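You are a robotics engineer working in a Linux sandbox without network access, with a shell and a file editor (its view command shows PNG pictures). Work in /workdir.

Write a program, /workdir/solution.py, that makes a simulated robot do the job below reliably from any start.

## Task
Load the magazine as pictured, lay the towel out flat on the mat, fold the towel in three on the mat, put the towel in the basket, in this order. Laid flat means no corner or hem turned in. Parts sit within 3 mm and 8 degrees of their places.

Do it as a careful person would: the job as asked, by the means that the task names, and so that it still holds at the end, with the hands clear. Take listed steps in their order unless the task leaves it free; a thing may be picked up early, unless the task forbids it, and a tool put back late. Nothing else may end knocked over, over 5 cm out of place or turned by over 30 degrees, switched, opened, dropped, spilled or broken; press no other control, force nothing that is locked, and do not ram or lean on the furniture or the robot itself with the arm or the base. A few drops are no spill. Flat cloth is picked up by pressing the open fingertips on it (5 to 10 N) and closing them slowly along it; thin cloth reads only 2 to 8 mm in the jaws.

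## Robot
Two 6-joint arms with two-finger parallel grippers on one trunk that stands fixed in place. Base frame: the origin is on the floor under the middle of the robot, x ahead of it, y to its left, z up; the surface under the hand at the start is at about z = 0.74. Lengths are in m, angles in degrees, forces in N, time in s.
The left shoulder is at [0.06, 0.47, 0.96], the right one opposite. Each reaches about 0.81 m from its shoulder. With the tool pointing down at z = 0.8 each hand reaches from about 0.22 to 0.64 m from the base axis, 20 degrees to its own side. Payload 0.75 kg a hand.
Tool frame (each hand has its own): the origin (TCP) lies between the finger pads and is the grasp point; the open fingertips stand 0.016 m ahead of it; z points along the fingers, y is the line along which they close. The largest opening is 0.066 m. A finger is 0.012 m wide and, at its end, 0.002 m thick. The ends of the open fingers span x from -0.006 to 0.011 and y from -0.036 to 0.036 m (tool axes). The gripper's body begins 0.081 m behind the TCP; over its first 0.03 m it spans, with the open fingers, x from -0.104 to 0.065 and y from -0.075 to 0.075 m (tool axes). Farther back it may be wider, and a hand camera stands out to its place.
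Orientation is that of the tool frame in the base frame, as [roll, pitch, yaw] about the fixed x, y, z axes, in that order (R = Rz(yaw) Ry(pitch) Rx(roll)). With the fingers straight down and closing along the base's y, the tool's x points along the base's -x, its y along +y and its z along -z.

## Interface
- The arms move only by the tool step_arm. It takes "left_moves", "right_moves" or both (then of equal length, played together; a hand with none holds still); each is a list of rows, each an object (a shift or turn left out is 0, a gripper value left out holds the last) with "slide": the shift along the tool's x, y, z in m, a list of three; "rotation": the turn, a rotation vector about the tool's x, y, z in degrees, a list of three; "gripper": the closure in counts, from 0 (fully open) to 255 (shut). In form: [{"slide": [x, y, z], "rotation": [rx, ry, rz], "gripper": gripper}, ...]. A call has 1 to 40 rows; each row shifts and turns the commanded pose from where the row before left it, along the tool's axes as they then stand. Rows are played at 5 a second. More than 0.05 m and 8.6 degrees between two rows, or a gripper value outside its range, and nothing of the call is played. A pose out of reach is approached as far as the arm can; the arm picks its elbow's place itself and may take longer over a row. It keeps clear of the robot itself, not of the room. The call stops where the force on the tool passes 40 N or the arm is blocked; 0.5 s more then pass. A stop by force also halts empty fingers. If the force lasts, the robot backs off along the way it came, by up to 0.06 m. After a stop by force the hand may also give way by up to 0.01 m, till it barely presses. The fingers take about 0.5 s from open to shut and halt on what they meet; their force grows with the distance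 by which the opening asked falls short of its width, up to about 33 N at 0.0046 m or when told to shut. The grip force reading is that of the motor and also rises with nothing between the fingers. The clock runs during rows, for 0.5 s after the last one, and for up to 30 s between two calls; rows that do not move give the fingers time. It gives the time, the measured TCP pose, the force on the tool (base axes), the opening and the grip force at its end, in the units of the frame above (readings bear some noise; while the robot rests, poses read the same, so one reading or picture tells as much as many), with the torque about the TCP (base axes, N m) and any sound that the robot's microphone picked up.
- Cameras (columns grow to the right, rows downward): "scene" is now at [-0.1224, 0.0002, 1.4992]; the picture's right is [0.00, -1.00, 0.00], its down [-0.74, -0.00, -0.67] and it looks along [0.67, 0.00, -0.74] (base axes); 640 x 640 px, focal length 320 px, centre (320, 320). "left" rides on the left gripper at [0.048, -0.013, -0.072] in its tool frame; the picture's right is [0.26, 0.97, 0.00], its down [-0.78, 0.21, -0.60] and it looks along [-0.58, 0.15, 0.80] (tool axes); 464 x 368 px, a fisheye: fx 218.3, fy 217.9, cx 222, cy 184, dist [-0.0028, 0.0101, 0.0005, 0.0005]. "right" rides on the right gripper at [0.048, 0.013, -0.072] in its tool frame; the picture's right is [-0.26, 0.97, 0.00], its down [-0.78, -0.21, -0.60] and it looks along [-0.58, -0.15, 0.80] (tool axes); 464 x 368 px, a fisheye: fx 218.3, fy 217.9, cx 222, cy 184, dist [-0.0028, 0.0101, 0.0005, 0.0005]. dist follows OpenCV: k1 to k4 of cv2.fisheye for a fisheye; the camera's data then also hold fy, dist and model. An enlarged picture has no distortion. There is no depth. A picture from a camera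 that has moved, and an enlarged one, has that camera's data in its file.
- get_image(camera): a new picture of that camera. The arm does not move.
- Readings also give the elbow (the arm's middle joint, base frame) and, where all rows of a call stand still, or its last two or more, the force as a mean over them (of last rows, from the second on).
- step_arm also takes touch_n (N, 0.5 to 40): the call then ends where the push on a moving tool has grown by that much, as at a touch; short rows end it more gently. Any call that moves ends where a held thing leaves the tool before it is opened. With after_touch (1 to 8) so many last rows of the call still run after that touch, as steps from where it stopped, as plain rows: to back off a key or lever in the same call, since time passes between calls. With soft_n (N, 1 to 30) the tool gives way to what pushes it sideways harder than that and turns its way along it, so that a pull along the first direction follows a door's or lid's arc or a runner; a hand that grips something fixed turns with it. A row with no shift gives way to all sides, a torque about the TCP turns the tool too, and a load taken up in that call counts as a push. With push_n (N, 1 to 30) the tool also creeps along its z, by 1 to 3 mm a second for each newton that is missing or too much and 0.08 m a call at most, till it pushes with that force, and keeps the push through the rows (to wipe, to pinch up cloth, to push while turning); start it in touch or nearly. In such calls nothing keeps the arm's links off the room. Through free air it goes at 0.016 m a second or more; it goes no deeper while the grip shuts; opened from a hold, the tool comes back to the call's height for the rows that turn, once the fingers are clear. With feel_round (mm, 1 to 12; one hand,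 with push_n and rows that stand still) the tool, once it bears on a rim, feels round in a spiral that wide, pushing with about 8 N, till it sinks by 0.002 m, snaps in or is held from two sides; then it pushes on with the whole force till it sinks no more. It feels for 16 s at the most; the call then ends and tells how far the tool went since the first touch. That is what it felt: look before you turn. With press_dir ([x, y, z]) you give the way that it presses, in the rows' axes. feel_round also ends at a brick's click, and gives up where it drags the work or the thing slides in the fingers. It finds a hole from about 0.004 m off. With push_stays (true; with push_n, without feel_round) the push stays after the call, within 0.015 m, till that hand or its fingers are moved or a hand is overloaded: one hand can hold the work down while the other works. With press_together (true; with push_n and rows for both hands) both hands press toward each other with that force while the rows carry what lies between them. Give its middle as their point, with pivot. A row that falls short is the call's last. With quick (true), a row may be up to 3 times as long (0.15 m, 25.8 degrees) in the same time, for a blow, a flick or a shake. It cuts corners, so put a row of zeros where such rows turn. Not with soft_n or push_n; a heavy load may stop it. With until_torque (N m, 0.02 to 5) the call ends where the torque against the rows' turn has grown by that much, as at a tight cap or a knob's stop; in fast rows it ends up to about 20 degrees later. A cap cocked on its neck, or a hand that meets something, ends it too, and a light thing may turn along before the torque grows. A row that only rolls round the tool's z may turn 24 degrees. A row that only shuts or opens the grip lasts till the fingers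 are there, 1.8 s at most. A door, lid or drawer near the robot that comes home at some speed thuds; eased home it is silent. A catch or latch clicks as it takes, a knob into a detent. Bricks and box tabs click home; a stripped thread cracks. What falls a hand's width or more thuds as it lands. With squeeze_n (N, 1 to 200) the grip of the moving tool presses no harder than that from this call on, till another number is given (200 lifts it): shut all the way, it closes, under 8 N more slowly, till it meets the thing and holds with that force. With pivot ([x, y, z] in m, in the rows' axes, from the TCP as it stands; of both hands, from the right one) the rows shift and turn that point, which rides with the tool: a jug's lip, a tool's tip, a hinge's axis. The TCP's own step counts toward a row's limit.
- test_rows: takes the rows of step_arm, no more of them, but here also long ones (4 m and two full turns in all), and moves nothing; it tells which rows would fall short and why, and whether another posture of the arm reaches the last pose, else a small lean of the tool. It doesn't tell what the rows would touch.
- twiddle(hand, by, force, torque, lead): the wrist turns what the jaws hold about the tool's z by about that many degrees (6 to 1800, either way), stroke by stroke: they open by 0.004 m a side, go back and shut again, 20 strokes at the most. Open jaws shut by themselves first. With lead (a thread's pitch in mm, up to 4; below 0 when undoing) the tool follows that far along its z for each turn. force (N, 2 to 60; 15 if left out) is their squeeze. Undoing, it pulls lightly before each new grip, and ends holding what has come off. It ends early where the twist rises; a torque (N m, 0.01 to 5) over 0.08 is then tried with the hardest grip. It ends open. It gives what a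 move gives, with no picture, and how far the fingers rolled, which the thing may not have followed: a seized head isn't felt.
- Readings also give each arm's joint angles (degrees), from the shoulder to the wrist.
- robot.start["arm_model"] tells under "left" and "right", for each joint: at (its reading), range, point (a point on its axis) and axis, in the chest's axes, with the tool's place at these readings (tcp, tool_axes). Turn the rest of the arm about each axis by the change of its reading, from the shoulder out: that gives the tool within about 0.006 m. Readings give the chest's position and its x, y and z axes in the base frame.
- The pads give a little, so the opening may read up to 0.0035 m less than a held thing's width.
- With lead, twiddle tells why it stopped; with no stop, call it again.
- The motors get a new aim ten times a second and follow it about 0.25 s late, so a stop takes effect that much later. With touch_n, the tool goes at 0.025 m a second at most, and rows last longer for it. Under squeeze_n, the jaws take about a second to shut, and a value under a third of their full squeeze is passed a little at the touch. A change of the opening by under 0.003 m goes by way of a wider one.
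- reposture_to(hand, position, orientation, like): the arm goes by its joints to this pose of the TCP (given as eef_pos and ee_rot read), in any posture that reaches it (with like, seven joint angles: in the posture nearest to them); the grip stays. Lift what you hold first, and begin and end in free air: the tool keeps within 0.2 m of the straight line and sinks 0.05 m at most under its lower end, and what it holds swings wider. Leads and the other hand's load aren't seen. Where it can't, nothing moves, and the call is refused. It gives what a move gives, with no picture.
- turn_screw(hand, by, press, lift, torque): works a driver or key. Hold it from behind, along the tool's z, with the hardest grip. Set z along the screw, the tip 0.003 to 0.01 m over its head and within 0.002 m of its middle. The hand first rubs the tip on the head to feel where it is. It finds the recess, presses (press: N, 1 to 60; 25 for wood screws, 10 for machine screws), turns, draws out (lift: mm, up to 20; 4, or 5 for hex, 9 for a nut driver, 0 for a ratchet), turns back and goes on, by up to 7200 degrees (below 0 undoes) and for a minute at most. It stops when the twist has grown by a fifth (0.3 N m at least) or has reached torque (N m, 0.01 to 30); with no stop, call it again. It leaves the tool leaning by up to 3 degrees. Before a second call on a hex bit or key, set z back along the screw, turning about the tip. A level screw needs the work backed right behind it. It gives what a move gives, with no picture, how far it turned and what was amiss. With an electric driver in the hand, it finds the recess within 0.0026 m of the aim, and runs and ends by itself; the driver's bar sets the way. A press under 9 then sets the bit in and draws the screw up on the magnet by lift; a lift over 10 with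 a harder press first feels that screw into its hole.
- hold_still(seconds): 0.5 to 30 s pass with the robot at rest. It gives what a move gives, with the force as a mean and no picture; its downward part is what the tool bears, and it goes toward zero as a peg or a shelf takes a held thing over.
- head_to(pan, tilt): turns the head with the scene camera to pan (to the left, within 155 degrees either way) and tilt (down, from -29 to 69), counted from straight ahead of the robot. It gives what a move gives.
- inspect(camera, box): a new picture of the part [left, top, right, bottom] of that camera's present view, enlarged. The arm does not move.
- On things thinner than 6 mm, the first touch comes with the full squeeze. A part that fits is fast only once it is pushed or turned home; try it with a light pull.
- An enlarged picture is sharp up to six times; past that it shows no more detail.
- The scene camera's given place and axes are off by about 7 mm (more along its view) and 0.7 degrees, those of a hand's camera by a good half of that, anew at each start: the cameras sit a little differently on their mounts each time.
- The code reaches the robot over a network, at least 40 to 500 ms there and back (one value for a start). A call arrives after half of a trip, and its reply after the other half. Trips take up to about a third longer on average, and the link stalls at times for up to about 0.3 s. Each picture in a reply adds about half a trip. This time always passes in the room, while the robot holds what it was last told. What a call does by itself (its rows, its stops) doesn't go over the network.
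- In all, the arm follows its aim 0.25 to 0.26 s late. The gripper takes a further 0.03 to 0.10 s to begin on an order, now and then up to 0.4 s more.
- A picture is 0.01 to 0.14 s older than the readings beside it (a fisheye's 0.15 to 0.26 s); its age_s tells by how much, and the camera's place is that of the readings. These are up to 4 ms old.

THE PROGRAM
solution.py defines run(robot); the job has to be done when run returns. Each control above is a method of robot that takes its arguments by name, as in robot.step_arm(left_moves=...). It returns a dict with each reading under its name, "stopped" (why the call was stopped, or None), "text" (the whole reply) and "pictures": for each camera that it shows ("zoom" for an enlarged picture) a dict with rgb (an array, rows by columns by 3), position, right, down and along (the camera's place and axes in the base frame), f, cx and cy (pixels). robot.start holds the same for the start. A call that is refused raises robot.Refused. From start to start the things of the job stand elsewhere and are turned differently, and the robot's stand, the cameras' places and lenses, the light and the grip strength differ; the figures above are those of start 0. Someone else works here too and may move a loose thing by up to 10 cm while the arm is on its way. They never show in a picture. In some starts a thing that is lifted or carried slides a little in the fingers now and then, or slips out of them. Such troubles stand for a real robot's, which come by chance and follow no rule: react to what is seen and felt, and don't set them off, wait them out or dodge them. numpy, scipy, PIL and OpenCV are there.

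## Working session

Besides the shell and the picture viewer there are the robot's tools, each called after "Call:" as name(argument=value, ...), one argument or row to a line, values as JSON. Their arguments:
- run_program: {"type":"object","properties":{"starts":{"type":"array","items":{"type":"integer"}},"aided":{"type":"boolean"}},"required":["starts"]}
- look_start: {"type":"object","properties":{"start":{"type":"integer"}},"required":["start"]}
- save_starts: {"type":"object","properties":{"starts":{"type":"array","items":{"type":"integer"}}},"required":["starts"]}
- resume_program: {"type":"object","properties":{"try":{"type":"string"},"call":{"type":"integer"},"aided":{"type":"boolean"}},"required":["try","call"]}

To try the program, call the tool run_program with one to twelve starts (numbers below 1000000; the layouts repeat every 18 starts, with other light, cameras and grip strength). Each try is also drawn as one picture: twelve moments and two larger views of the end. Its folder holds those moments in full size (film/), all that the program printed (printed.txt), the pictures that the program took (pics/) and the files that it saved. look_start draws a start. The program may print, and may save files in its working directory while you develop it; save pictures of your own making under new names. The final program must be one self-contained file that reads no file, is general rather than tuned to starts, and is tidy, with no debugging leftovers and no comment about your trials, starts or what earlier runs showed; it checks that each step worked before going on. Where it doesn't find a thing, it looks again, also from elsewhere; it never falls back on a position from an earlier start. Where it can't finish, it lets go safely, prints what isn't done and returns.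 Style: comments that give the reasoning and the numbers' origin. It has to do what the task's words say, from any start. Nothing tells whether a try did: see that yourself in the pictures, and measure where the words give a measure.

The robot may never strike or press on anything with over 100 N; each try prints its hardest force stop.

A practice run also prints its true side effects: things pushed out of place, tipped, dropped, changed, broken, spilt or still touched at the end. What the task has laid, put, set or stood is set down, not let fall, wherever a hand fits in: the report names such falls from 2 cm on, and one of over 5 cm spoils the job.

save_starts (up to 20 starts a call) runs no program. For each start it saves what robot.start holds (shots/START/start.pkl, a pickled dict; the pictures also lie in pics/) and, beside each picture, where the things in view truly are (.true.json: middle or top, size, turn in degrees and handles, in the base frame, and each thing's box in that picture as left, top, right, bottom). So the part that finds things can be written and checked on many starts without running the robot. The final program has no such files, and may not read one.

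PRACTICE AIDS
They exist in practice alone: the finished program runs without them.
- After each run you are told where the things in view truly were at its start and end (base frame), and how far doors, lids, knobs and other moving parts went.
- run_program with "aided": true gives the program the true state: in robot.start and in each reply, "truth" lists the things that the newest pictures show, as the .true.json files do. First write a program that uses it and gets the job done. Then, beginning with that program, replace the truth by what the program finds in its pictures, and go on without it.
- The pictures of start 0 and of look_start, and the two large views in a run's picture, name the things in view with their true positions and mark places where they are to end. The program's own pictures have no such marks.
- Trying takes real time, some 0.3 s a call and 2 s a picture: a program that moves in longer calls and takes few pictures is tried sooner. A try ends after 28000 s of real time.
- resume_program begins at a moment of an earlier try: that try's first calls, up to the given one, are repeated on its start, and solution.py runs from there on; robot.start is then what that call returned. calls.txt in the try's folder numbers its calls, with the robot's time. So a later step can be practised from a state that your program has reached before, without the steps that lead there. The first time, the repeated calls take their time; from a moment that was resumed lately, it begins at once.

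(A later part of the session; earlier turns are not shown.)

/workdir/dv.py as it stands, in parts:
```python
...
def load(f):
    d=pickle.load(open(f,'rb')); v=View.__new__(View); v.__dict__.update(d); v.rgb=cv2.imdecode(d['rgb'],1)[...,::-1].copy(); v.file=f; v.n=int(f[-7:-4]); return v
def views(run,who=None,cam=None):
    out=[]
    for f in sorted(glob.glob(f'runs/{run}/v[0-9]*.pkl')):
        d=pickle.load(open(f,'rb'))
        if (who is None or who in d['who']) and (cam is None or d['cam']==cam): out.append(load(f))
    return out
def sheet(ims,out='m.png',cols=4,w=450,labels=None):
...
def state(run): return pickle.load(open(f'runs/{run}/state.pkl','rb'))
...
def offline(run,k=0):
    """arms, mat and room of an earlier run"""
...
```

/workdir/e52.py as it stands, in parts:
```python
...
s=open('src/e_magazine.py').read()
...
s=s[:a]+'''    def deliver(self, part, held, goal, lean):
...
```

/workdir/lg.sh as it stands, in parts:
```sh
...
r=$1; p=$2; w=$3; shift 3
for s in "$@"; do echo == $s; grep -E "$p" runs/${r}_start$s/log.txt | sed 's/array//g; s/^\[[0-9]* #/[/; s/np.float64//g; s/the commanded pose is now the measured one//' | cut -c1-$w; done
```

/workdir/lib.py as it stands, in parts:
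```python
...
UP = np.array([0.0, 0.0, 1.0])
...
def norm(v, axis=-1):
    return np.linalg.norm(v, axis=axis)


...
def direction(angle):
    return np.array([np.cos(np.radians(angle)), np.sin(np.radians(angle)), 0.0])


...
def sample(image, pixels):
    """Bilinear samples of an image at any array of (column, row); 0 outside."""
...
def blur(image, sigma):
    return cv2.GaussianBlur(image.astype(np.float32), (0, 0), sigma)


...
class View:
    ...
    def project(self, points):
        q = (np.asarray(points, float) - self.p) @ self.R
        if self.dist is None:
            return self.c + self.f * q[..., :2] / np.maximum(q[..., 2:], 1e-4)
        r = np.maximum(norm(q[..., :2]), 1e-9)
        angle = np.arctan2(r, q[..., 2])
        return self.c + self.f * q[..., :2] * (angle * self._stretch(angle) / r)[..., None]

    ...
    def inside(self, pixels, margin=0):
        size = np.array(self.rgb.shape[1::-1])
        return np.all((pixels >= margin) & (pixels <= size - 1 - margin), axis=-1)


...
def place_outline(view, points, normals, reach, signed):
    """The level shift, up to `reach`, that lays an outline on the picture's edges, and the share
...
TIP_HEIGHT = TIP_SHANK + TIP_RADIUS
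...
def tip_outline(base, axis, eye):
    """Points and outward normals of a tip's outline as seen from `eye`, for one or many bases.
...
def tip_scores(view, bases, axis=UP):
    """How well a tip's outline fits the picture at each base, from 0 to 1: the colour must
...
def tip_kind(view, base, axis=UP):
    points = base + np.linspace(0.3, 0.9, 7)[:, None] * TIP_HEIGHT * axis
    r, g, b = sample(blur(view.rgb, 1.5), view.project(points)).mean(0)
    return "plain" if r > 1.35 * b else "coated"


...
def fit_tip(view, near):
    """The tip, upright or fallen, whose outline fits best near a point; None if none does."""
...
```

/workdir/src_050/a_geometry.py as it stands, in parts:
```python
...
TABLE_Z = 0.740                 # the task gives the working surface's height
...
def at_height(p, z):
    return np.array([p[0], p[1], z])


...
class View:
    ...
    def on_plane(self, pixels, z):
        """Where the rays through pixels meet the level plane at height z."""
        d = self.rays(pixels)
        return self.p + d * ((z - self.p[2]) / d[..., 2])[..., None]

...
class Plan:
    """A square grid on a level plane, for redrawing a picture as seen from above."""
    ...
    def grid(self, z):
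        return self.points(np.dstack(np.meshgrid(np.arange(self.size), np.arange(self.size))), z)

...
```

```bash
cd /workdir && for s in 38 16; do echo == $s; grep "STEP\|see area\|TROUBLE" runs/051_start$s/log.txt | sed 's/array//g; s/  */ /g' | sed -E 's/\(-?[0-9]+,-?[0-9]+\) [0-9]+° [0-9]+\/[0-9]+( d[-0-9.]+)?( \|)? ?//g' | cut -c1-130 | awk '/STEP/{printf " >%s", $NF; next}{printf "\n%s", $0}'; echo; done
```

```text
== 38

[361 #247 v59] see area 0.35 box [ 355.3 -569.3] [165. 225.4] 34  >open_out
[392 #263 v62] see area 0.38 box [ 402.1 -236.1] [164.6 383.4] -13 
[441 #289 v66] see area 0.52 box [ 450.2 -150.3] [211.5 372.4] -4 
[503 #318 v70] see area 0.65 box [ 441.3 -156.2] [293.8 282.9] -0  >open_out
[537 #334 v73] see area 0.41 box [ 416.9 -220.5] [162.2 359.7] 17 
[583 #358 v77] see area 0.44 box [ 445.6 -143. ] [212.6 355.2] -3 
[640 #386 v81] see area 0.50 box [502.4 -71.6] [200. 414.] 37  >open_out
[671 #402 v84] see area 0.37 box [ 419.2 -224.3] [142.2 380.4] 10 
[717 #426 v88] see area 0.36 box [ 456.9 -132.1] [181.6 369.9] -2 
[779 #455 v92] see area 0.30 box [ 493.5 -104. ] [185. 330.4] 36  >open_out
[813 #471 v95] see area 0.29 box [ 404.4 -233.1] [117.6 369.9] -10 
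[862 #497 v99] see area 0.39 box [ 458.6 -144.8] [181.8 367.1] -0 
[922 #527 v103] see area 0.89 box [ 425. -170.5] [299.8 291.8] -6 short [ 3. 18. 1. 0.] flat False out 10 >turn_out
[965 #547 v105] see area 0.88 box [ 430.5 -164.2] [305.2 288.9] -2 short [3. 4. 0. 1.] flat False out 9 >turn_out
[1010 #565 v107] see area 0.87 box [ 430.2 -165.8] [304.5 285.9] -3 short [3. 3. 1. 4.] flat False out 9 >turn_out
[1054 #585 v109] see area 0.87 box [ 434.8 -168.6] [307.9 280.9] -2 short [2. 7. 1. 2.] flat False out 6 >open_out
[1090 #602 v112] see area 0.49 box [ 394.2 -230.5] [175.2 362.5] -12 
[1155 #639 v117] see area 0.55 box [ 501.1 -150.5] [283.5 288.6] 45 
[1212 #668 v121] see area 0.85 box [ 425.8 -139.7] [269.1 296.7] -4 short [1. 0. 1. 9.] flat False out 14 >turn_out
[1257 #687 v123] see area 0.79 box [ 434.9 -135.3] [261.1 295.7] -6 short [ 5. 2. 5. 10.] flat False out 9 >turn_out
[1305 #707 v125] see area 0.78 box [ 434.2 -138.9] [251.7 296.7] -5 short [ 4. 4. 2. 10.] flat False out 9 >turn_out
[1350 #726 v127] see area 0.87 box [ 455. -139.4] [283.6 294.3] -5 short [ 4. 2. 4. 11.] flat False out 7 >lay_again
[1423 #765 v132] see area 0.89 box [ 411.4 -150.2] [271.5 296.5] -1 short [2. 2. 2. 2.] flat False out 9 >turn_out
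[1468 #785 v134] see area 0.93 box [ 431.3 -151.9] [302.8 292.8] -0 short [5. 8. 2. 1.] flat False out 5 >turn_out
[1510 #802 v136] see area 0.98 box [ 434.5 -151. ] [308.2 293.3] -1 short [14. 8. 2. 2.] flat False out 5 >turn_out >smooth >lay_again
== 16

[319 #247 v63] see area 0.34 box [ 402.4 -435.3] [190.6 218.1] 40  >open_out
[349 #264 v66] see area 0.33 box [ 394.3 -184.2] [128.8 382.8] -10 
[390 #289 v70] see area 0.56 box [545.9 -63.5] [288.1 297.3] 45 
TROUBLE Trouble('the towel slipped from the left hand') ['open_out', 'lay', 'g', 'hang', '_mv', 'move']
[436 #315 v73] see area 0.15 box [ 432.7 -155.5] [152.5 116.6] -44  >open_out
[467 #332 v76] see area 0.24 box [ 412.8 -255.6] [125.9 258.2] -17 
[521 #364 v80] see area 0.35 box [ 391.3 -196.6] [130. 350.9] 0 
[563 #389 v84] see area 0.60 box [538.9 -75.8] [277.7 296.8] 34 
[611 #416 v88] see area 0.79 box [465.2 -74.8] [255.7 305.6] 4 short [ 5. 2. 10. 0.] flat False out -19 >turn_out
[655 #435 v90] see area 0.75 box [472.4 -77.4] [254.7 297.1] 7 short [3. 4. 9. 1.] flat False out -20 >turn_out
[695 #453 v92] see area 0.84 box [504.8 -74.4] [308. 284.6] 9 short [ 2. 2. 11. 1.] flat False out 14 >turn_out
[736 #472 v94] see area 0.86 box [506.7 -72.5] [300.6 281.6] 10 short [ 1. 4. 12. 1.] flat False out 25 >lay_again
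TROUBLE Trouble("the towel's corner is not where it was") ['lay_again', 'take']
[776 #495 v98] see area 0.84 box [509.7 -72.2] [292.5 281.2] 10 short [ 1. 5. 11. 1.] flat False out 24 >turn_out
[818 #515 v100] see area 0.85 box [522.7 -71.4] [310.5 283.2] 10 short [ 1. 5. 12. 1.] flat False out 55 >turn_out >lay_again
TROUBLE Trouble("the towel's corner is not where it was") ['lay_again', 'take']
[835 #524 v103] see area 0.85 box [522.6 -71.3] [310.5 283.1] 10 short [ 1. 5. 12. 1.] flat False out 55 >turn_out >open_out
[867 #541 v106] see area 0.32 box [ 385.4 -172.6] [133.6 385.9] -9 
[908 #565 v110] see area 0.47 box [486.3 -48.1] [206.6 348.7] -4 
[958 #593 v114] see area 0.47 box [523.7 3. ] [182.4 415.5] 44  >open_out
[991 #610 v117] see area 0.35 box [ 401.9 -190.4] [138.2 386.1] 8 
[1032 #634 v121] see area 0.44 box [486.9 -59.1] [187. 350.7] -3 
[1082 #661 v125] see area 0.84 box [447.5 -56.2] [274. 291.2] -1 short [1. 7. 8. 6.] flat False out -13 >turn_out
[1122 #679 v127] see area 0.83 box [471.7 -51.3] [309.5 291.1] 3 short [ 3. 29. 8. 5.] flat False out -11 >turn_out
[1163 #698 v129] see area 0.90 box [474.7 -51.6] [309.2 289.9] 2 short [ 8. 10. 8. 6.] flat False out -12 >turn_out
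[1203 #717 v131] see area 0.92 box [478. -57.5] [308.6 285.3] 1 short [6. 7. 6. 5.] flat False out -12 >lay_again
TROUBLE Trouble("the towel's corner is not where it was") ['lay_again', 'take']
[1242 #740 v135] see area 0.88 box [481.8 -56.8] [301.5 286.1] 0 short [6. 7. 8. 0.] flat False out -12 >turn_out
[1282 #758 v137] see area 0.90 box [482.9 -58.8] [304.9 283. ] 0 short [2. 5. 7. 1.] flat False out -10 >turn_out
[1323 #777 v139] see area 0.91 box [488.1 -58.7] [309.1 285.2] 2 short [1. 8. 6. 2.] flat False out 1 >turn_out >lay_again
TROUBLE Trouble("the towel's corner is not where it was") ['lay_again', 'take']
[1363 #801 v143] see area 0.89 box [491. -58.4] [305.3 282.9] 1 short [1. 8. 6. 1.] flat False out 1 >turn_out
[1404 #820 v145] see area 0.90 box [491.9 -58.8] [307.3 284.8] 2 short [1. 8. 7. 1.] flat False out 4 >turn_out >lay_again
```

```bash
cd /workdir && cat t40.py; for s in 40 14 48 18; do echo == $s; grep "STEP\|see area\|TROUBLE" runs/051_start$s/log.txt | sed 's/array//g; s/  */ /g' | sed -E 's/\(-?[0-9]+,-?[0-9]+\) [0-9]+° [0-9]+\/[0-9]+( d[-0-9.]+)?( \|)? ?//g; s/ #[0-9]+//; s/box \[[^]]*\]//; s/flat False//' | cut -c1-150 | awk '/STEP/{printf " >%s", $NF; next}{printf "\n%s", $0}'; echo; done; python3 t40.py 051_start38:70,81,92,103,105,107,109,121,123,125,127,132,134,136 051_start16:88,90,92,94,125,127,129,131,135,145
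```

```text
from dv import *
import sys
def tops(run,ns,half=0.22):
    st=state(run); c=st['mat'][0]; P=Plan(c,half,0.001); out=[];lab=[]
    for n in ns:
        v=load(f'runs/{run}/v{n:03d}.pkl'); im=P.draw(v,CLOTH_Z); im=np.transpose(im,(1,0,2))[::-1,::-1]
        out.append(np.clip(im*1.3,0,255).astype(np.uint8)); lab.append(f'{run[4:]} v{n}')
    return out,lab
if __name__=='__main__':
    I=[];L=[]
    for a in sys.argv[1:]:
        r,ns=a.split(':'); i,l=tops(r,[int(x) for x in ns.split(',')]); I+=i;L+=l
    sheet(I,cols=6,w=320,labels=L)
== 40

[489 v95] see area 0.31  [213.9 169.7] -9  >open_out
TROUBLE Trouble("the towel's corner is not where it was") ['open_out', 'hold_true_corner', 'take']
[502 v98] see area 0.31  [214. 169.7] -9  >open_out
[530 v101] see area 0.34  [160.8 267.4] -6 
[571 v104] see area 0.39  [164.3 330.5] -0 
[617 v108] see area 0.49  [264.3 291.7] 37 
[669 v112] see area 0.84  [259.5 297.3] -0 short [7. 3. 0. 0.]  out -26 >turn_out
[711 v114] see area 0.89  [299.6 293.4] -2 short [18. 9. 0. 1.]  out -12 >turn_out
[753 v116] see area 0.97  [306.8 293.5] -1 short [ 8. 11. 1. 0.]  out -8 >turn_out
[796 v118] see area 0.97  [302.6 294.2] -2 short [ 5. 10. 1. 1.]  out -1 >smooth
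[832 v120] see area 0.98  [306. 294.7] -2 short [ 5. 13. 0. 1.]  out -2 >smooth
[864 v122] see area 0.98  [306.1 295.1] -2 short [ 6. 13. 1. 1.]  out -2 >lay_again
[931 v127] see area 0.88  [267.8 300.2] -2 short [ 1. 14. 12. 2.]  out -20 >turn_out
[974 v129] see area 0.88  [276.4 294.8] -5 short [ 6. 14. 12. 2.]  out -21 >turn_out
[1018 v131] see area 0.98  [303.3 294.4] -6 short [ 4. 1. 11. 1.]  out -0 >turn_out >smooth
[1054 v133] see area 0.98  [304. 294.] -6 short [ 3. 1. 11. 1.]  out -0 >turn_out >smooth >lay_again
[1123 v138] see area 0.84  [266.3 296.9] -7 short [3. 3. 2. 2.]  out -12 >turn_out
TROUBLE Trouble("a move was cut short (row 22 (row 22: the arm can't take that pose from this posture; short by 0.029 m and 2.0 degrees))") ['turn_out
[1139 v140] see area 0.84  [266.5 296.9] -7 short [3. 3. 2. 2.]  out -13 >turn_out
[1180 v142] see area 0.78  [266.9 291.2] -9 short [70. 3. 2. 2.]  out -21 >turn_out
[1223 v144] see area 0.78  [280. 288.6] -12 short [1. 3. 2. 1.]  out -11 >turn_out
[1265 v146] see area 0.84  [295.3 288.8] -9 short [10. 14. 1. 1.]  out -13 >open_out
[1296 v149] see area 0.37  [148.6 355.5] -13 
[1338 v153] see area 0.43  [209.3 362.7] -5 
[1389 v157] see area 0.98  [306.6 293.7] 4 short [0. 2. 8. 4.]  out 10 >turn_out >smooth
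[1421 v159] see area 0.98  [306.9 295. ] 4 short [0. 2. 5. 4.] flat True out 10 >fold
[1467 v162] see area 0.35  [109.4 298.3] 4  >stow
[1517 v168] see area 0.27  [ 88.5 296.7] -7 
== 14

[518 v75] see area 0.29  [209.5 171.6] -11  >open_out
[549 v78] see area 0.41  [163.3 280.5] 7 
[588 v81] see area 0.29  [123.2 298.6] 4 
[626 v84] see area 0.41  [149.1 327.2] 5 
[676 v88] see area 0.42  [195.7 351.9] -0 
[734 v92] see area 0.65  [266.7 266.6] 4  >open_out
[767 v95] see area 0.36  [150.9 375.7] -15 
[814 v99] see area 0.42  [199.7 363.4] -3 
[870 v103] see area 0.87  [277.3 295.8] -0 short [ 1. 2. 20. 1.]  out -17 >turn_out
[914 v105] see area 0.91  [302.2 293. ] 1 short [ 2. 0. 21. 1.]  out -18 >turn_out
TROUBLE Trouble("a move was cut short (row 24 (row 24: the arm can't take that pose from this posture; short by 0.026 m and 4.0 degrees))") ['turn_out
[932 v107] see area 0.91  [302.2 293. ] 1 short [ 2. 0. 21. 1.]  out -18 >turn_out
[976 v109] see area 0.97  [303.9 291.9] 0 short [ 5. 0. 21. 0.]  out -18 >turn_out >lay_again
TROUBLE Trouble("the towel's corner is not where it was") ['lay_again', 'take']
[1022 v113] see area 0.91  [297.8 295.6] 1 short [ 7. 0. 20. 6.]  out -25 >turn_out
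[1063 v115] see area 0.92  [299.7 292.7] -1 short [ 2. 1. 21. 1.]  out -25 >turn_out
[1105 v117] see area 0.94  [299.2 297. ] -2 short [ 6. 4. 21. 2.]  out -25 >turn_out >lay_again
TROUBLE Trouble("the towel's corner is not where it was") ['lay_again', 'take']
[1123 v120] see area 0.94  [299.3 296.8] -2 short [ 6. 3. 21. 2.]  out -25 >turn_out
[1165 v122] see area 0.89  [290.2 297. ] -2 short [ 6. 4. 21. 0.]  out -26 >turn_out
[1207 v124] see area 0.85  [283.9 296.8] -2 short [ 7. 7. 22. 1.]  out -25 >turn_out
[1251 v126] see area 0.84  [279. 292.] 0 short [ 8. 7. 20. 1.]  out -25 >open_out
[1283 v129] see area 0.41  [142.8 392. ] -8 
[1329 v133] see area 0.47  [204.1 380.7] 1 
[1388 v137] see area 0.89  [272.9 299. ] -0 short [1. 0. 8. 1.]  out -17 >turn_out
[1431 v139] see area 0.98  [304.5 295.3] 0 short [12. 6. 9. 2.]  out -19 >turn_out >smooth
[1463 v141] see area 0.99  [304. 295.] -0 short [11. 6. 5. 2.]  out -19 >turn_out >smooth
[1499 v143] see area 0.99  [300.3 299. ] 1 short [7. 5. 5. 1.] flat True out -18 >fold
[1550 v146] see area 0.33  [110. 307.4] -2  >stow
[1606 v152] see area 0.28  [100.1 299.6] -19 
== 48

[420 v60] see area 0.32  [225.4 173.7] -38  >open_out
[456 v63] see area 0.52  [194.5 371.5] 20 
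[507 v67] see area 0.51  [252.2 301.4] 45 
[571 v71] see area 0.90  [278.2 298.4] -2 short [2. 1. 1. 2.]  out 9 >turn_out
[620 v73] see area 0.94  [315.7 295. ] -0 short [1. 3. 2. 1.]  out 7 >turn_out >lay_again
[700 v78] see area 0.88  [278.5 302.8] -2 short [4. 4. 1. 0.]  out 8 >turn_out
[750 v80] see area 0.93  [306. 296.9] -3 short [5. 2. 0. 1.]  out 4 >turn_out >lay_again
[831 v85] see area 0.90  [276.1 299.4] -2 short [1. 0. 2. 2.]  out 5 >turn_out
[880 v87] see area 1.01  [311.6 297.2] -1 short [1. 2. 3. 2.] flat True out 2 >fold
[950 v90] see area 0.34  [108.4 302.7] -3  >stow
[1004 v96] see area 0.32  [109.9 311.1] -0 
== 18

[324 v59] see area 0.36  [222.4 195.7] -3  >open_out
[356 v62] see area 0.54  [212.9 345.2] 16 
[400 v66] see area 0.61  [279.8 306.3] 44 
[452 v70] see area 0.90  [273.6 299.2] 0 short [1. 2. 3. 4.]  out -29 >turn_out
[496 v72] see area 1.00  [300.8 298.4] -2 short [6. 2. 2. 4.] flat True out -23 >fold
[543 v75] see area 0.36  [111. 306.] 0  >stow
[591 v81] see area 0.32  [117.6 302.3] -9 
```

View /workdir/m.png

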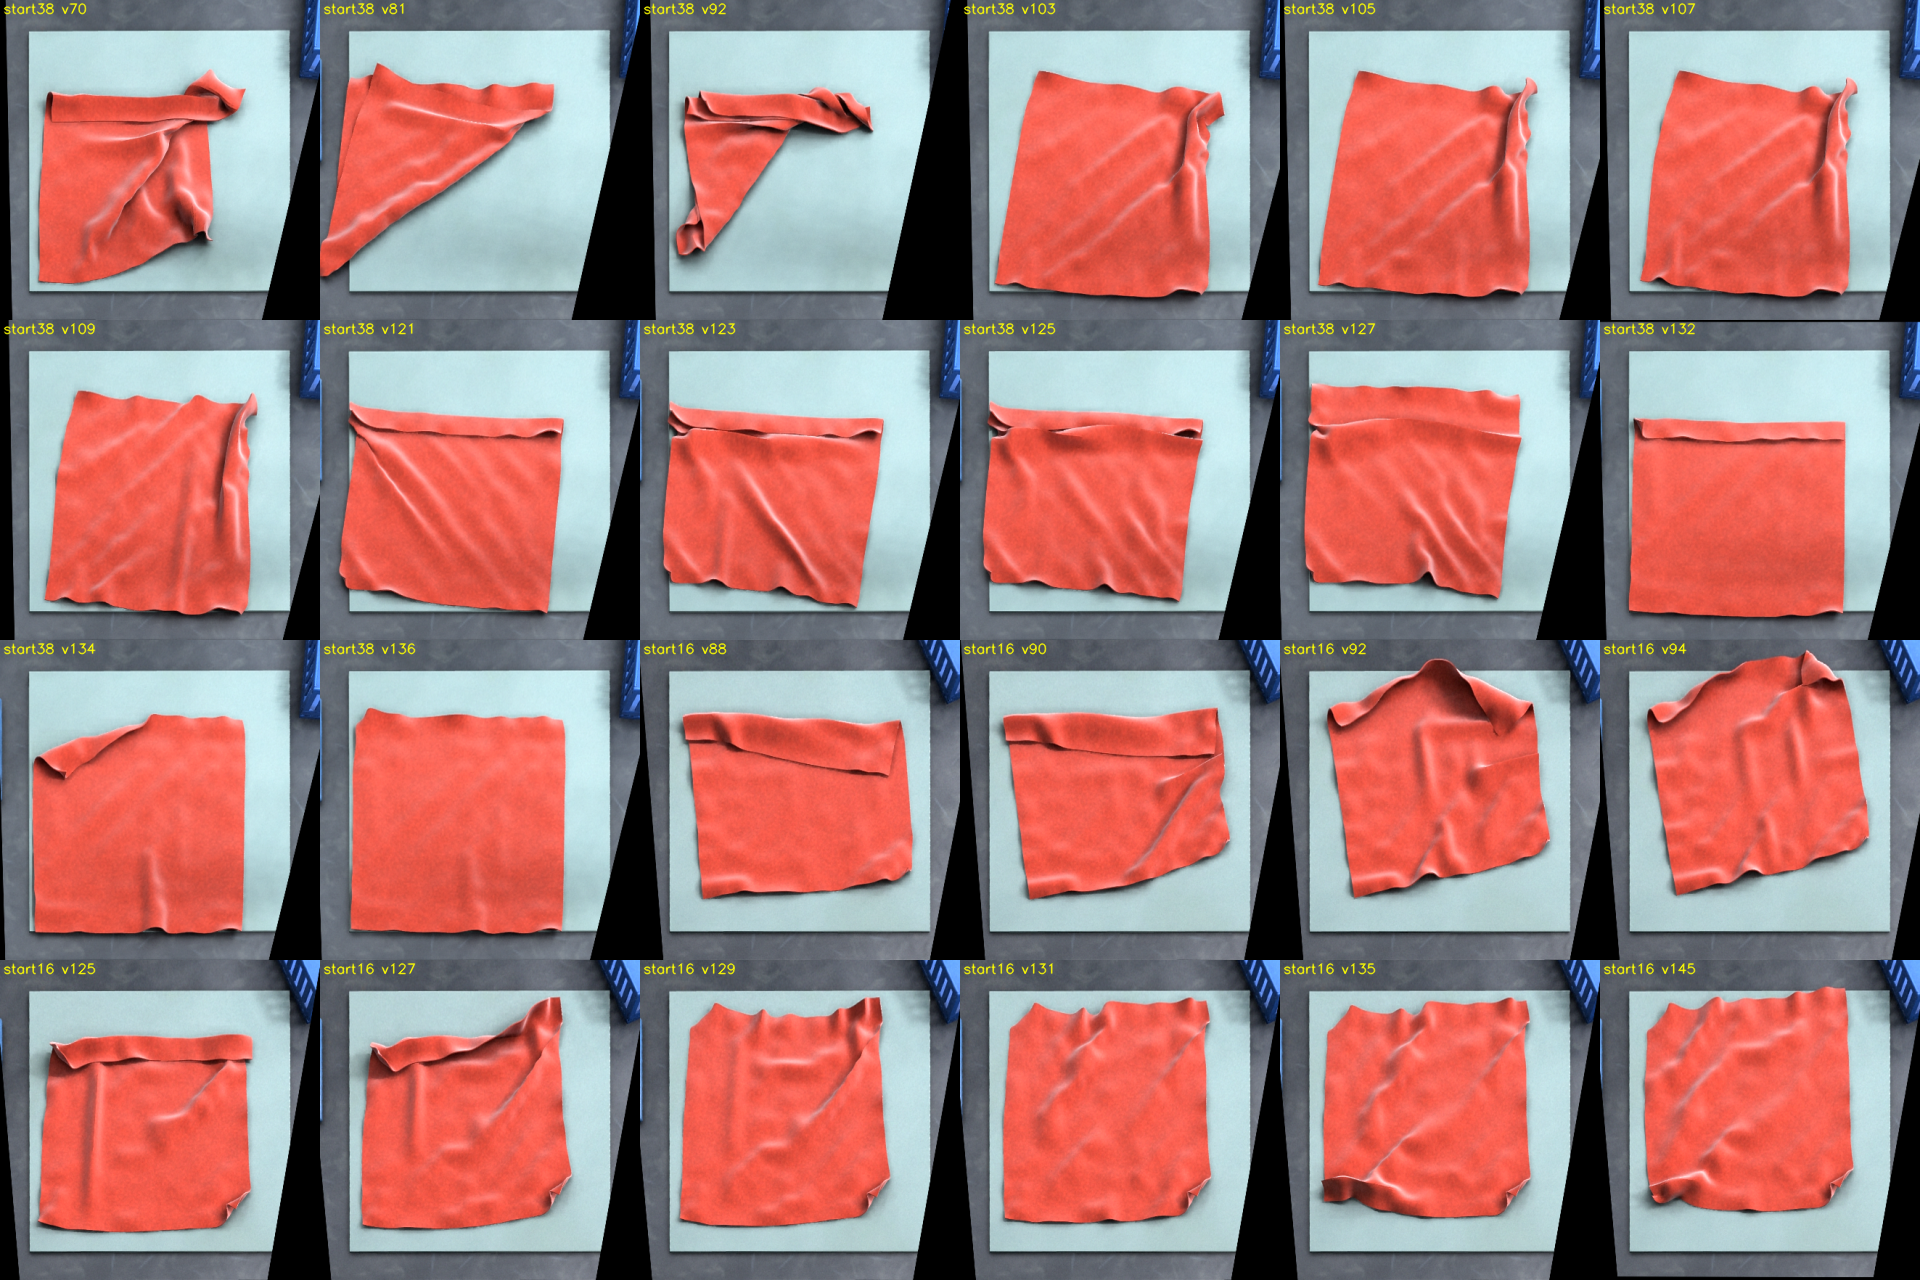

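```bash
cd /workdir && cat dv.py | head -60; python3 - <<'EOF'
from dv import *
I=[];L=[]
for r,ns in (('051_start40',[55,56,58]),('051_start14',[53,54,55,112,119]),('051_start16',[97,102,134,142])):
    for n in ns:
        v=load(f'runs/{r}/v{n:03d}.pkl'); I.append(v.rgb); L.append(f'{r[4:]} v{n}')
sheet(I,cols=4,w=460,labels=L)
EOF
```

```text
from lib import *
import pickle,glob
np.set_printoptions(precision=4,suppress=True,linewidth=170)
def load(f):
    d=pickle.load(open(f,'rb')); v=View.__new__(View); v.__dict__.update(d); v.rgb=cv2.imdecode(d['rgb'],1)[...,::-1].copy(); v.file=f; v.n=int(f[-7:-4]); return v
def views(run,who=None,cam=None):
    out=[]
    for f in sorted(glob.glob(f'runs/{run}/v[0-9]*.pkl')):
        d=pickle.load(open(f,'rb'))
        if (who is None or who in d['who']) and (cam is None or d['cam']==cam): out.append(load(f))
    return out
def sheet(ims,out='m.png',cols=4,w=450,labels=None):
    T=[]
    for k,i in enumerate(ims):
        lab=labels[k] if labels else ''
        if isinstance(i,View): lab=lab or i.file[5:-4].replace('start','s')+' %.0fs'%i.t; i=i.rgb
        if i.ndim==2: i=np.dstack([np.clip(i*(255 if i.max()<=1 else 1),0,255).astype(np.uint8)]*3)
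        i=cv2.resize(i,(w,int(i.shape[0]*w/i.shape[1])),interpolation=cv2.INTER_AREA if w<i.shape[1] else cv2.INTER_CUBIC); i=np.ascontiguousarray(i)
        cv2.putText(i,lab,(3,13),0,0.45,(255,255,0),1,cv2.LINE_AA); T.append(i)
    h=max(i.shape[0] for i in T); W=np.zeros((h*((len(T)+cols-1)//cols),w*cols,3),np.uint8)
    for k,i in enumerate(T): W[k//cols*h:k//cols*h+i.shape[0],k%cols*w:k%cols*w+w]=i
    cv2.imwrite(out,W[...,::-1])
import json
def start_truth(s):
    T=json.load(open(glob.glob(f'shots/{s%18}/pics/*scene*.true.json')[0]))
    return T['things'] if isinstance(T,dict) else T
def state(run): return pickle.load(open(f'runs/{run}/state.pkl','rb'))
def shift_of(run):
    s=int(run.split('start')[1]); return state(run)['mat'][0]-[t for t in start_truth(s) if t['name']=='mat'][0]['top']
def mark(v,P,col=(0,255,0),r=4,names=None):
    for k,p in enumerate(np.atleast_2d(v.project(P))):
        if not np.all(np.abs(p)<5000): continue
        cv2.circle(v.rgb,tuple(np.round(p).astype(int)),r,col,1)
        if names is not False: cv2.putText(v.rgb,str(k if names is None else names[k]),tuple(np.round(p+5).astype(int)),0,0.5,col)
def offline(run,k=0):
    """arms, mat and room of an earlier run"""
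    st=state(run); mat=Rectangle(st['mat'][0],st['mat'][1],[.36,.36]); s0=pickle.load(open('shots/%d/start.pkl'%(int(run.split('start')[1])%18),'rb'))
    arms=[Arm(n,s0) for n in ('left','right')]
    for a in arms: a.offsets,a.shift,a.mount=st['arms'][a.name]
    Z=views(run,'find_magazine'); n0=Z[0].n
    class FR:
        def look_over(s,c,h): return Z.pop(0)
    r=FR(); r.scene=[v for v in views(run,'look','scene') if v.n<n0][-1]
    return arms,mat,Room(r,mat)
```

View /workdir/m.png

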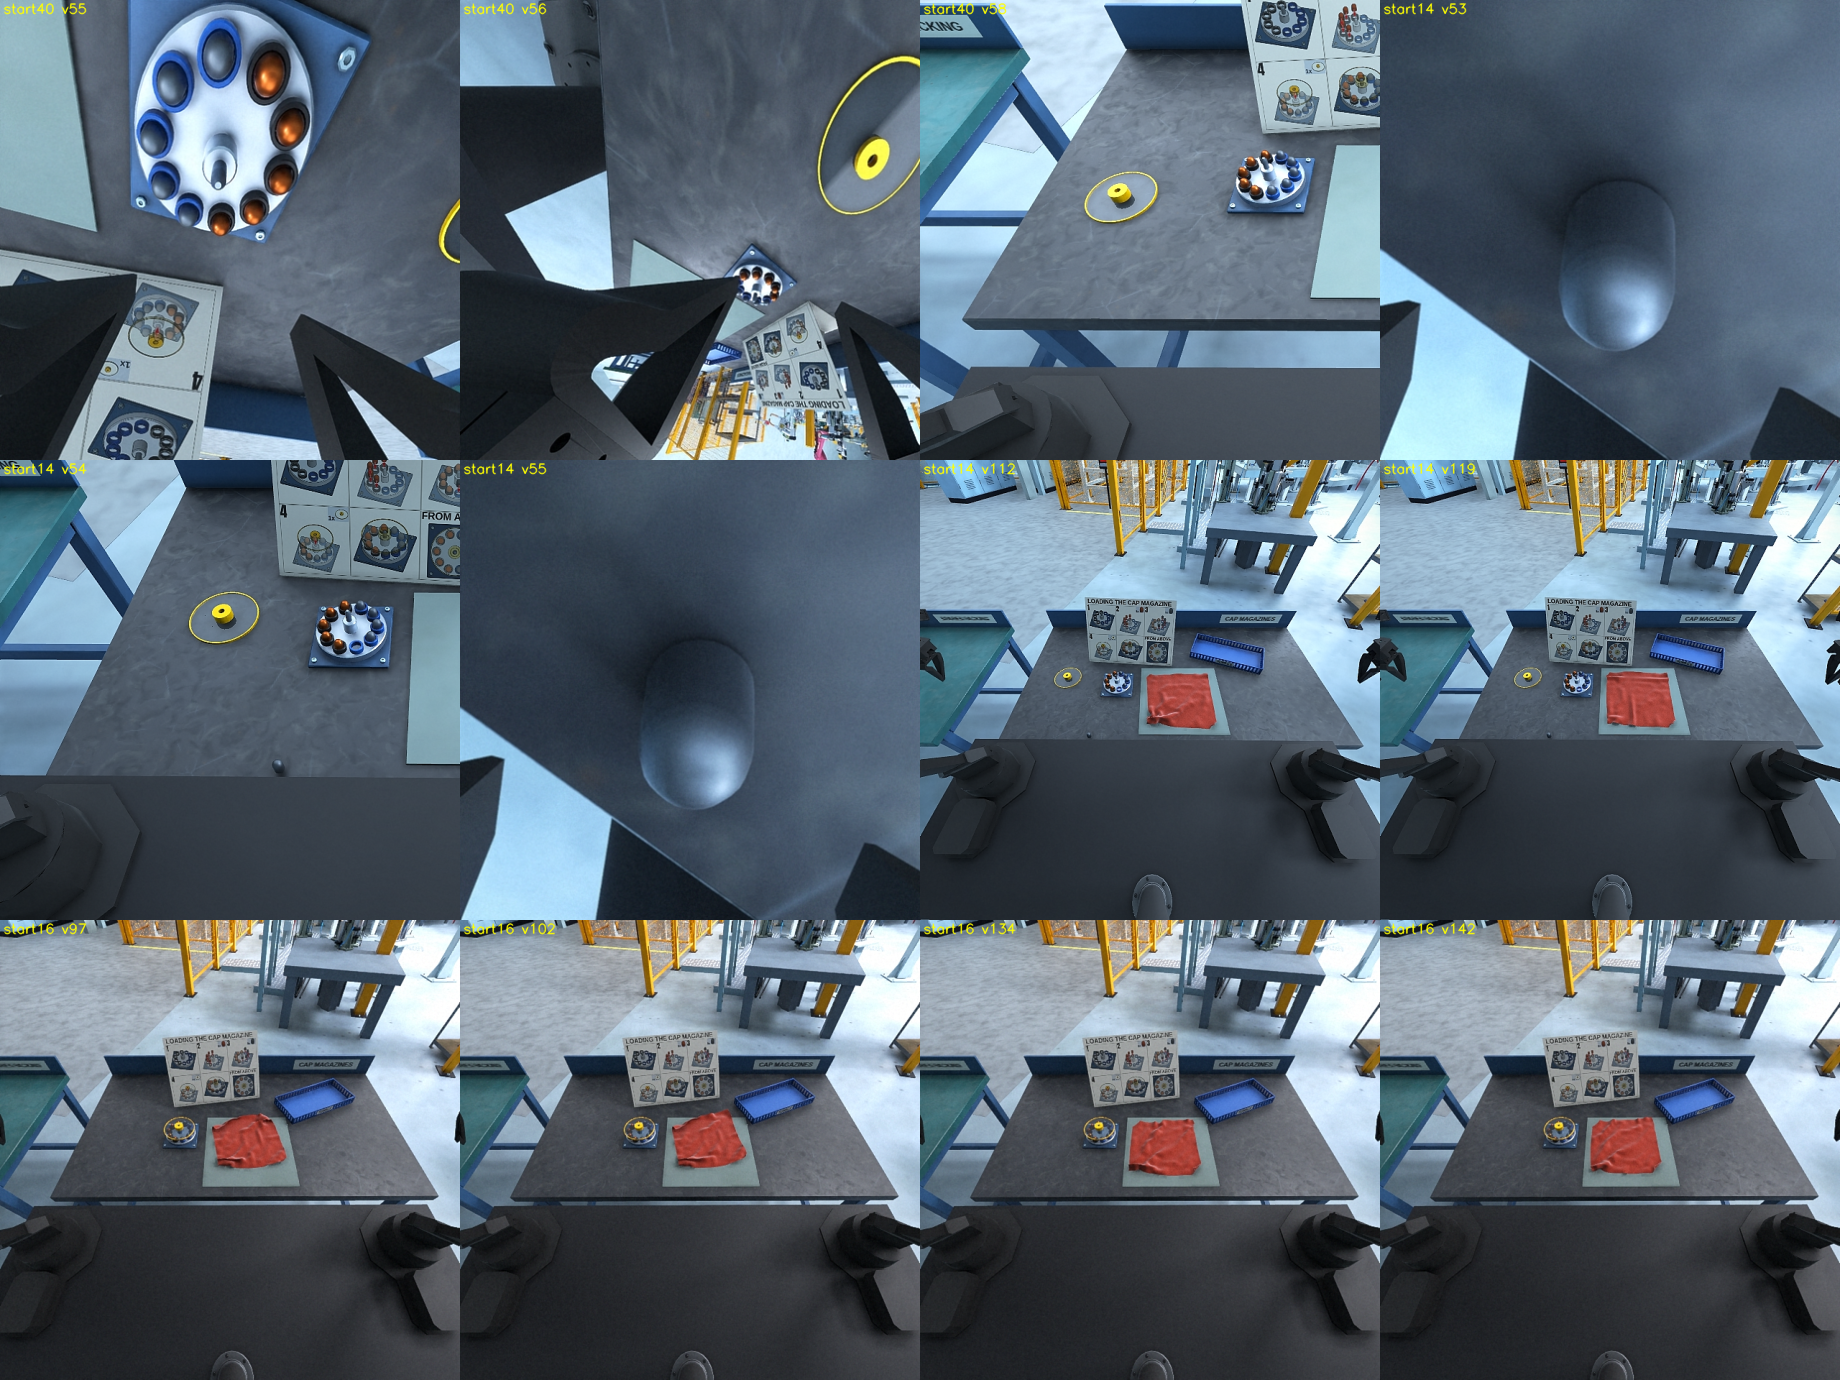

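```bash
cd /workdir && cat > t51.py <<'EOF'
from dv import *
import os
def ratios(view,magazine,rads=(0.002,0.0045),dz=0.004):
    image, ring = blur(view.rgb, 0.8), np.array([direction(a) for a in range(0, 360, 30)])
    domes = magazine.cups[:, None] + np.vstack([rads[0] * ring[::3], rads[1] * ring]) + (TIP_HEIGHT - dz) * UP
    r, _, b = (np.median(sample(image, view.project(domes)), axis=1)
               / np.median(sample(image, view.project(magazine.centre + 0.024 * ring)), axis=0)).T
    return r/b
I=[];L=[]
for run in sorted(os.listdir('runs')):
    if run[:3] not in ('049','051','047','048','046') or not os.path.exists(f'runs/{run}/state.pkl'): continue
    try: arms,mat,room=offline(run)
    except Exception as e: continue
    m=room.magazine; V=[v for v in views(run,'views') ]
    H=[v for v in V if v.cam=='scene' and 'look_over' in v.who and v.inside(v.project(m.centre),40)]
    if len(H)<2: continue
    for v in (H[0],H[1]):
        q=ratios(v,m); print(run,v.n,q[m.blue].round(2),q[~m.blue].round(1))
    Hd=[v for v in V if v.cam=='left' and v.p[2]<0.97 and norm(v.p[:2]-m.centre[:2])<0.13]
    for v in Hd[:1]+Hd[-1:][:len(Hd)>1]:
        q=ratios(v,m); print('    hand',v.n,q[m.blue].round(2),q[~m.blue].round(1))
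    if run[:3]=='051':
        v=H[1]; c=v.project(m.centre).astype(int); im=v.rgb[c[1]-60:c[1]+50,c[0]-70:c[0]+70].copy(); im=cv2.resize(im,None,fx=4,fy=4,interpolation=cv2.INTER_CUBIC)
        for p in v.project(m.cups+(TIP_HEIGHT-0.004)*UP): cv2.circle(im,tuple(((p-[c[0]-70,c[1]-60]+0.5)*4).astype(int)),3,(0,255,0),-1)
        I.append(im); L.append(run)
sheet(I,cols=3,w=560,labels=L)
EOF
python3 t51.py
```

```text
049_start20 23 [0.35 0.4  0.28 0.41 0.54] [1.1 0.9 1.  1.  1. ]
049_start20 55 [0.99 0.98 0.91 0.97 1.  ] [4.5 5.3 4.6 6.1 4.4]
049_start22 24 [0.19 0.25 0.28 0.3  0.31] [0.9 0.9 0.9 1.  0.9]
049_start22 32 [0.2  0.27 0.27 0.29 0.31] [3.9 4.3 0.9 1.  0.9]
049_start26 23 [0.33 0.34 0.32 0.35 0.36] [0.8 0.7 0.8 0.8 0.7]
049_start26 32 [0.34 0.35 0.33 0.36 0.39] [2.6 2.4 0.8 0.8 0.8]
049_start27 23 [0.36 0.39 0.35 0.48 0.43] [1.  0.8 0.9 1.  0.9]
049_start27 34 [0.37 0.4  0.35 0.49 0.44] [4.6 4.2 4.5 1.  1. ]
049_start30 23 [0.4  0.41 0.29 0.4  0.47] [0.9 0.8 0.8 0.8 0.8]
049_start30 54 [0.78 0.78 0.75 0.77 0.78] [3.8 3.2 3.8 3.6 3.6]
049_start32 23 [0.34 0.37 0.33 0.4  0.47] [1.1 0.8 1.  1.1 1. ]
049_start32 32 [0.35 0.39 0.32 0.42 0.47] [4.7 4.6 1.  1.1 1. ]
051_start14 23 [0.29 0.25 0.34 0.32 0.41] [0.9 0.8 0.8 0.9 0.8]
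051_start14 52 [0.3  0.83 0.84 0.83 0.86] [4.1 4.5 4.3 3.8 3.6]
051_start16 23 [0.4  0.42 0.28 0.45 0.51] [1.  0.8 1.  1.  1. ]
051_start16 25 [0.41 0.42 0.27 0.46 0.52] [1.1 0.8 1.  1.  0.9]
051_start18 23 [0.41 0.41 0.33 0.5  0.52] [1.  0.8 0.9 1.  1. ]
051_start18 54 [0.88 0.86 0.82 0.81 0.87] [5.6 4.7 4.8 5.2 5.2]
051_start38 23 [0.31 0.35 0.3  0.41 0.48] [1.  0.9 1.  1.  0.9]
051_start38 54 [0.86 0.86 0.85 0.89 0.88] [3.6 4.1 3.6 3.5 3.7]
051_start40 23 [0.35 0.41 0.33 0.42 0.44] [0.8 0.7 0.8 0.8 0.8]
051_start40 54 [0.74 0.72 0.66 0.65 0.68] [3.5 2.8 3.8 3.2 3.7]
051_start48 24 [0.46 0.48 0.3  0.45 0.52] [1.1 1.  1.  1.  1. ]
051_start48 55 [0.9  0.89 0.87 0.88 0.92] [4.8 4.3 4.7 5.4 5.2]
```

```bash
cd /workdir && cat > t52.py <<'EOF'
from dv import *
import os
rows=[]
for run in sorted(os.listdir('runs')):
    if run[:3] not in ('049','051') : continue
    V=[v for v in views(run,'pick','left')]; out=[]
    for v in V:
        c=v.on_plane(np.array(v.rgb.shape[1::-1])/2,TABLE_Z+0.01)
        if v.p[2]<TABLE_Z+0.10 or abs(v.f[0]/norm(c-v.p)*0.03-v.rgb.shape[0]/2)>60: continue
        out.append((v,c))
    sc=[]
    for v,c in out:
        B=Plan(at_height(c,TABLE_Z),0.012,0.002).grid(TABLE_Z).reshape(-1,3); s=tip_scores(v,B); k=s.argmax()
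        far=Plan(at_height(c,TABLE_Z),0.03,0.002).grid(TABLE_Z).reshape(-1,3); far=far[norm(far-B[k])>0.02]
        sc.append((v.n,s.max(),tip_scores(v,far).max(),tip_kind(v,B[k])[0]))
    print(run,' '.join('%d%s:%.2f/%.2f'%(n,k,a,b) for n,a,b,k in sc if a<0.8))
EOF
python3 t52.py; grep -n "def place_outline" -A32 src/a_geometry.py
```

```text
049_start20 25p:0.62/0.52 28p:0.69/0.42 34p:0.73/0.42 37p:0.65/0.52 39c:0.78/0.62 47c:0.67/0.65 50c:0.66/0.54 53c:0.64/0.45
049_start22 29p:0.63/0.47 31c:0.08/0.32 34p:0.55/0.39 37p:0.62/0.41 40p:0.61/0.40 43c:0.60/0.43 52c:0.65/0.38
049_start26 25p:0.76/0.53 28p:0.66/0.48 31p:0.68/0.51 33c:0.14/0.25 36p:0.68/0.67 41p:0.56/0.53 46c:0.70/0.54 51p:0.53/0.56 53p:0.47/0.56 57p:0.68/0.54 61p:0.51/0.58 63c:0.51/0.52 65c:0.52/0.55
049_start27 25p:0.78/0.49 28p:0.58/0.45 31p:0.68/0.47 33c:0.09/0.30 36p:0.62/0.46 39p:0.76/0.42 42c:0.63/0.49 45c:0.71/0.52 48c:0.56/0.41 51c:0.66/0.45 54c:0.78/0.46
049_start30 31p:0.77/0.43 34p:0.79/0.50 52c:0.74/0.45
049_start32 28p:0.68/0.50 31p:0.61/0.47 34p:0.53/0.48 37p:0.64/0.41 50c:0.64/0.44 58c:0.66/0.54 60c:0.68/0.27
051_start14 25p:0.63/0.61 28p:0.63/0.55 31p:0.70/0.51 34p:0.58/0.48 37p:0.66/0.48 40c:0.73/0.59 43c:0.66/0.50 49c:0.69/0.42 51c:0.48/0.47 53c:0.53/0.41 55c:0.56/0.45 57c:0.54/0.33 59c:0.55/0.43 61c:0.47/0.42 63c:0.49/0.45 65c:0.52/0.41 67c:0.50/0.39 69c:0.49/0.45 71c:0.52/0.37 73c:0.52/0.44
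051_start16 24c:0.29/0.60 27p:0.57/0.52 30p:0.60/0.43 36p:0.63/0.52 39p:0.72/0.50 42c:0.66/0.53 45c:0.57/0.64 48c:0.66/0.53 51c:0.76/0.47 56c:0.69/0.50
051_start18 25p:0.76/0.53 28p:0.66/0.45 37p:0.71/0.43 43c:0.78/0.45 46c:0.77/0.44 49c:0.70/0.51 52c:0.77/0.44
051_start38 49c:0.69/0.56
051_start40 25p:0.77/0.50 28p:0.76/0.54 31p:0.78/0.47 34p:0.73/0.46 37p:0.63/0.53 40c:0.63/0.70 43c:0.71/0.58 46c:0.77/0.46 49c:0.63/0.53 79c:0.67/0.50 93c:0.63/0.61
051_start48 35p:0.74/0.49 38p:0.71/0.45 50c:0.75/0.61 53c:0.70/0.45
```

```bash
cd /workdir && cat > t52.py <<'EOF'
from dv import *
import os
for run in sorted(os.listdir('runs')):
    if run[:3] not in ('049','051') : continue
    V=[v for v in views(run,'pick','left')]; ns={v.n for v in V}; sc=[]; prev=None
    for v in V:
        held=prev is not None and prev.n==v.n-1 and v.t-prev.t<8; prev=None if held else v
        if held: continue
        c=v.on_plane(np.array(v.rgb.shape[1::-1])/2,TABLE_Z+0.01)
        if abs(v.f[0]/norm(c-v.p)*0.03-v.rgb.shape[0]/2)>60: continue
        B=Plan(at_height(c,TABLE_Z),0.012,0.002).grid(TABLE_Z).reshape(-1,3); s=tip_scores(v,B); k=s.argmax()
        if s.max()>0.8: continue
        pts,nr=tip_outline(B[k],UP,v.p); sh,share=place_outline(v,pts,nr,0.002,False)
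        f=fit_tip(v,B[k])
        sc.append('%d%s:%.2f sh%.2f %s'%(v.n,tip_kind(v,B[k])[0],s.max(),share,f and ('F' if f.fallen else 'U')))
    print(run,' | '.join(sc))
EOF
python3 t52.py; grep -n "def place_outline" -B28 -A24 src/*.py | cut -d- -f3- | cut -c1-170
```

```text
049_start20 39c:0.78 sh0.71 U
049_start22 31c:0.08 sh0.00 None
049_start26 33c:0.14 sh0.00 None | 51p:0.53 sh0.33 F | 53p:0.47 sh0.33 None | 57p:0.68 sh0.54 F | 61p:0.51 sh0.33 F | 63c:0.51 sh0.21 F | 65c:0.52 sh0.29 F
049_start27 33c:0.09 sh0.04 None | 48c:0.56 sh0.62 F
049_start30 
049_start32 60c:0.68 sh0.79 F
051_start14 25p:0.63 sh0.75 F | 28p:0.63 sh0.54 F | 40c:0.73 sh0.54 F | 51c:0.48 sh0.38 F | 53c:0.53 sh0.46 F | 55c:0.56 sh0.46 F | 57c:0.54 sh1.00 F | 59c:0.55 sh0.50 F | 61c:0.47 sh0.46 F | 63c:0.49 sh0.50 F | 65c:0.52 sh0.46 F | 67c:0.50 sh0.50 F | 69c:0.49 sh0.50 F | 71c:0.52 sh0.92 F | 73c:0.52 sh0.46 F
051_start16 24c:0.29 sh0.25 None
051_start18 
051_start38 
051_start40 79c:0.67 sh0.29 U | 93c:0.63 sh0.33 None
051_start48 26p:0.68 sh0.38 F | 47c:0.67 sh0.33 F | 50c:0.75 sh0.62 U
    slope = slope if signed else norm(slope)
    weight = np.maximum(slope - 0.7 * slope.max(1, keepdims=True), 0) ** 2
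    offset = weight @ steps[2:-2] / (weight.sum(1) + 1e-9)
    return pixels + offset[:, None] * across, across, slope.max(1) * view.inside(pixels, reach + 2)


def fit_outline(view, image, outline, start, spread, reaches, contrast, signed=True):
    """Adjust a model's parameters till its outline lies on the picture's edges.

    `outline(x)` gives points and outward normals, `spread` how far each parameter is trusted,
    `reaches` the shrinking search widths in m. Returns x and the share of the outline found.
    """
    x, spread = np.array(start, float), np.array(spread, float)
    scale = view.f[0] / norm(outline(x)[0].mean(0) - view.p)        # pixels per m
    for reach in reaches:
        reach = max(reach * scale, 2.0)
        edges, across, strength = edge_search(view, image, *outline(x), reach, signed)
        seen = strength > contrast

        def misses(x):
            return np.sum((view.project(outline(x)[0]) - edges) * across, 1)[seen]

        x = x + spread * least_squares(
            lambda step: np.r_[robust(misses(x + spread * step) / (0.25 * reach)), (x - start) / spread + step],
            np.zeros(len(x)), method="lm").x
    return x, np.sum(np.abs(misses(x)) < max(0.0004 * scale, 0.8)) / len(seen)


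src/d_room.py:95:def place_outline(view, points, normals, reach, signed):
    """The level shift, up to `reach`, that lays an outline on the picture's edges, and the share
    of it found. A signed outline has the darker red inside; any other, some change of colour."""
    image = np.log(blur(view.rgb[..., 0] if signed else view.rgb, 1.2) + 20)
    steps = np.arange(-reach, reach + 1e-6, 0.0005)
    shifts = np.array([[a, b, 0] for a in steps for b in steps])
    inner, outer = (sample(image, view.project(points + shifts[:, None] + step * normals)) for step in (-0.0006, 0.0006))
    contrast = np.minimum(outer - inner if signed else norm(outer - inner), 0.4).mean(1)
    x, share = fit_outline(view, image, lambda x: (points + [*x, 0], normals), shifts[contrast.argmax(), :2],
                           [0.005, 0.005], (0.001, 0.001), 0.1 if signed else 0.04, signed)
    return np.array([*x, 0]), share


def blueness(rgb):
    r, g, b = np.moveaxis(blur(rgb, 0.8), -1, 0)
    return (b - r) / (b + r + 20)


class Magazine:
    """The magazine's place. Cups are numbered counter-clockwise."""

    def __init__(self, x, y, yaw):
        self.centre, self.yaw = np.array([x, y, CUP_FLOOR_Z]), yaw
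        self.cups = self.centre + CUP_RING * np.array([direction(yaw + 36 * k + 18) for k in range(CUP_COUNT)])
```

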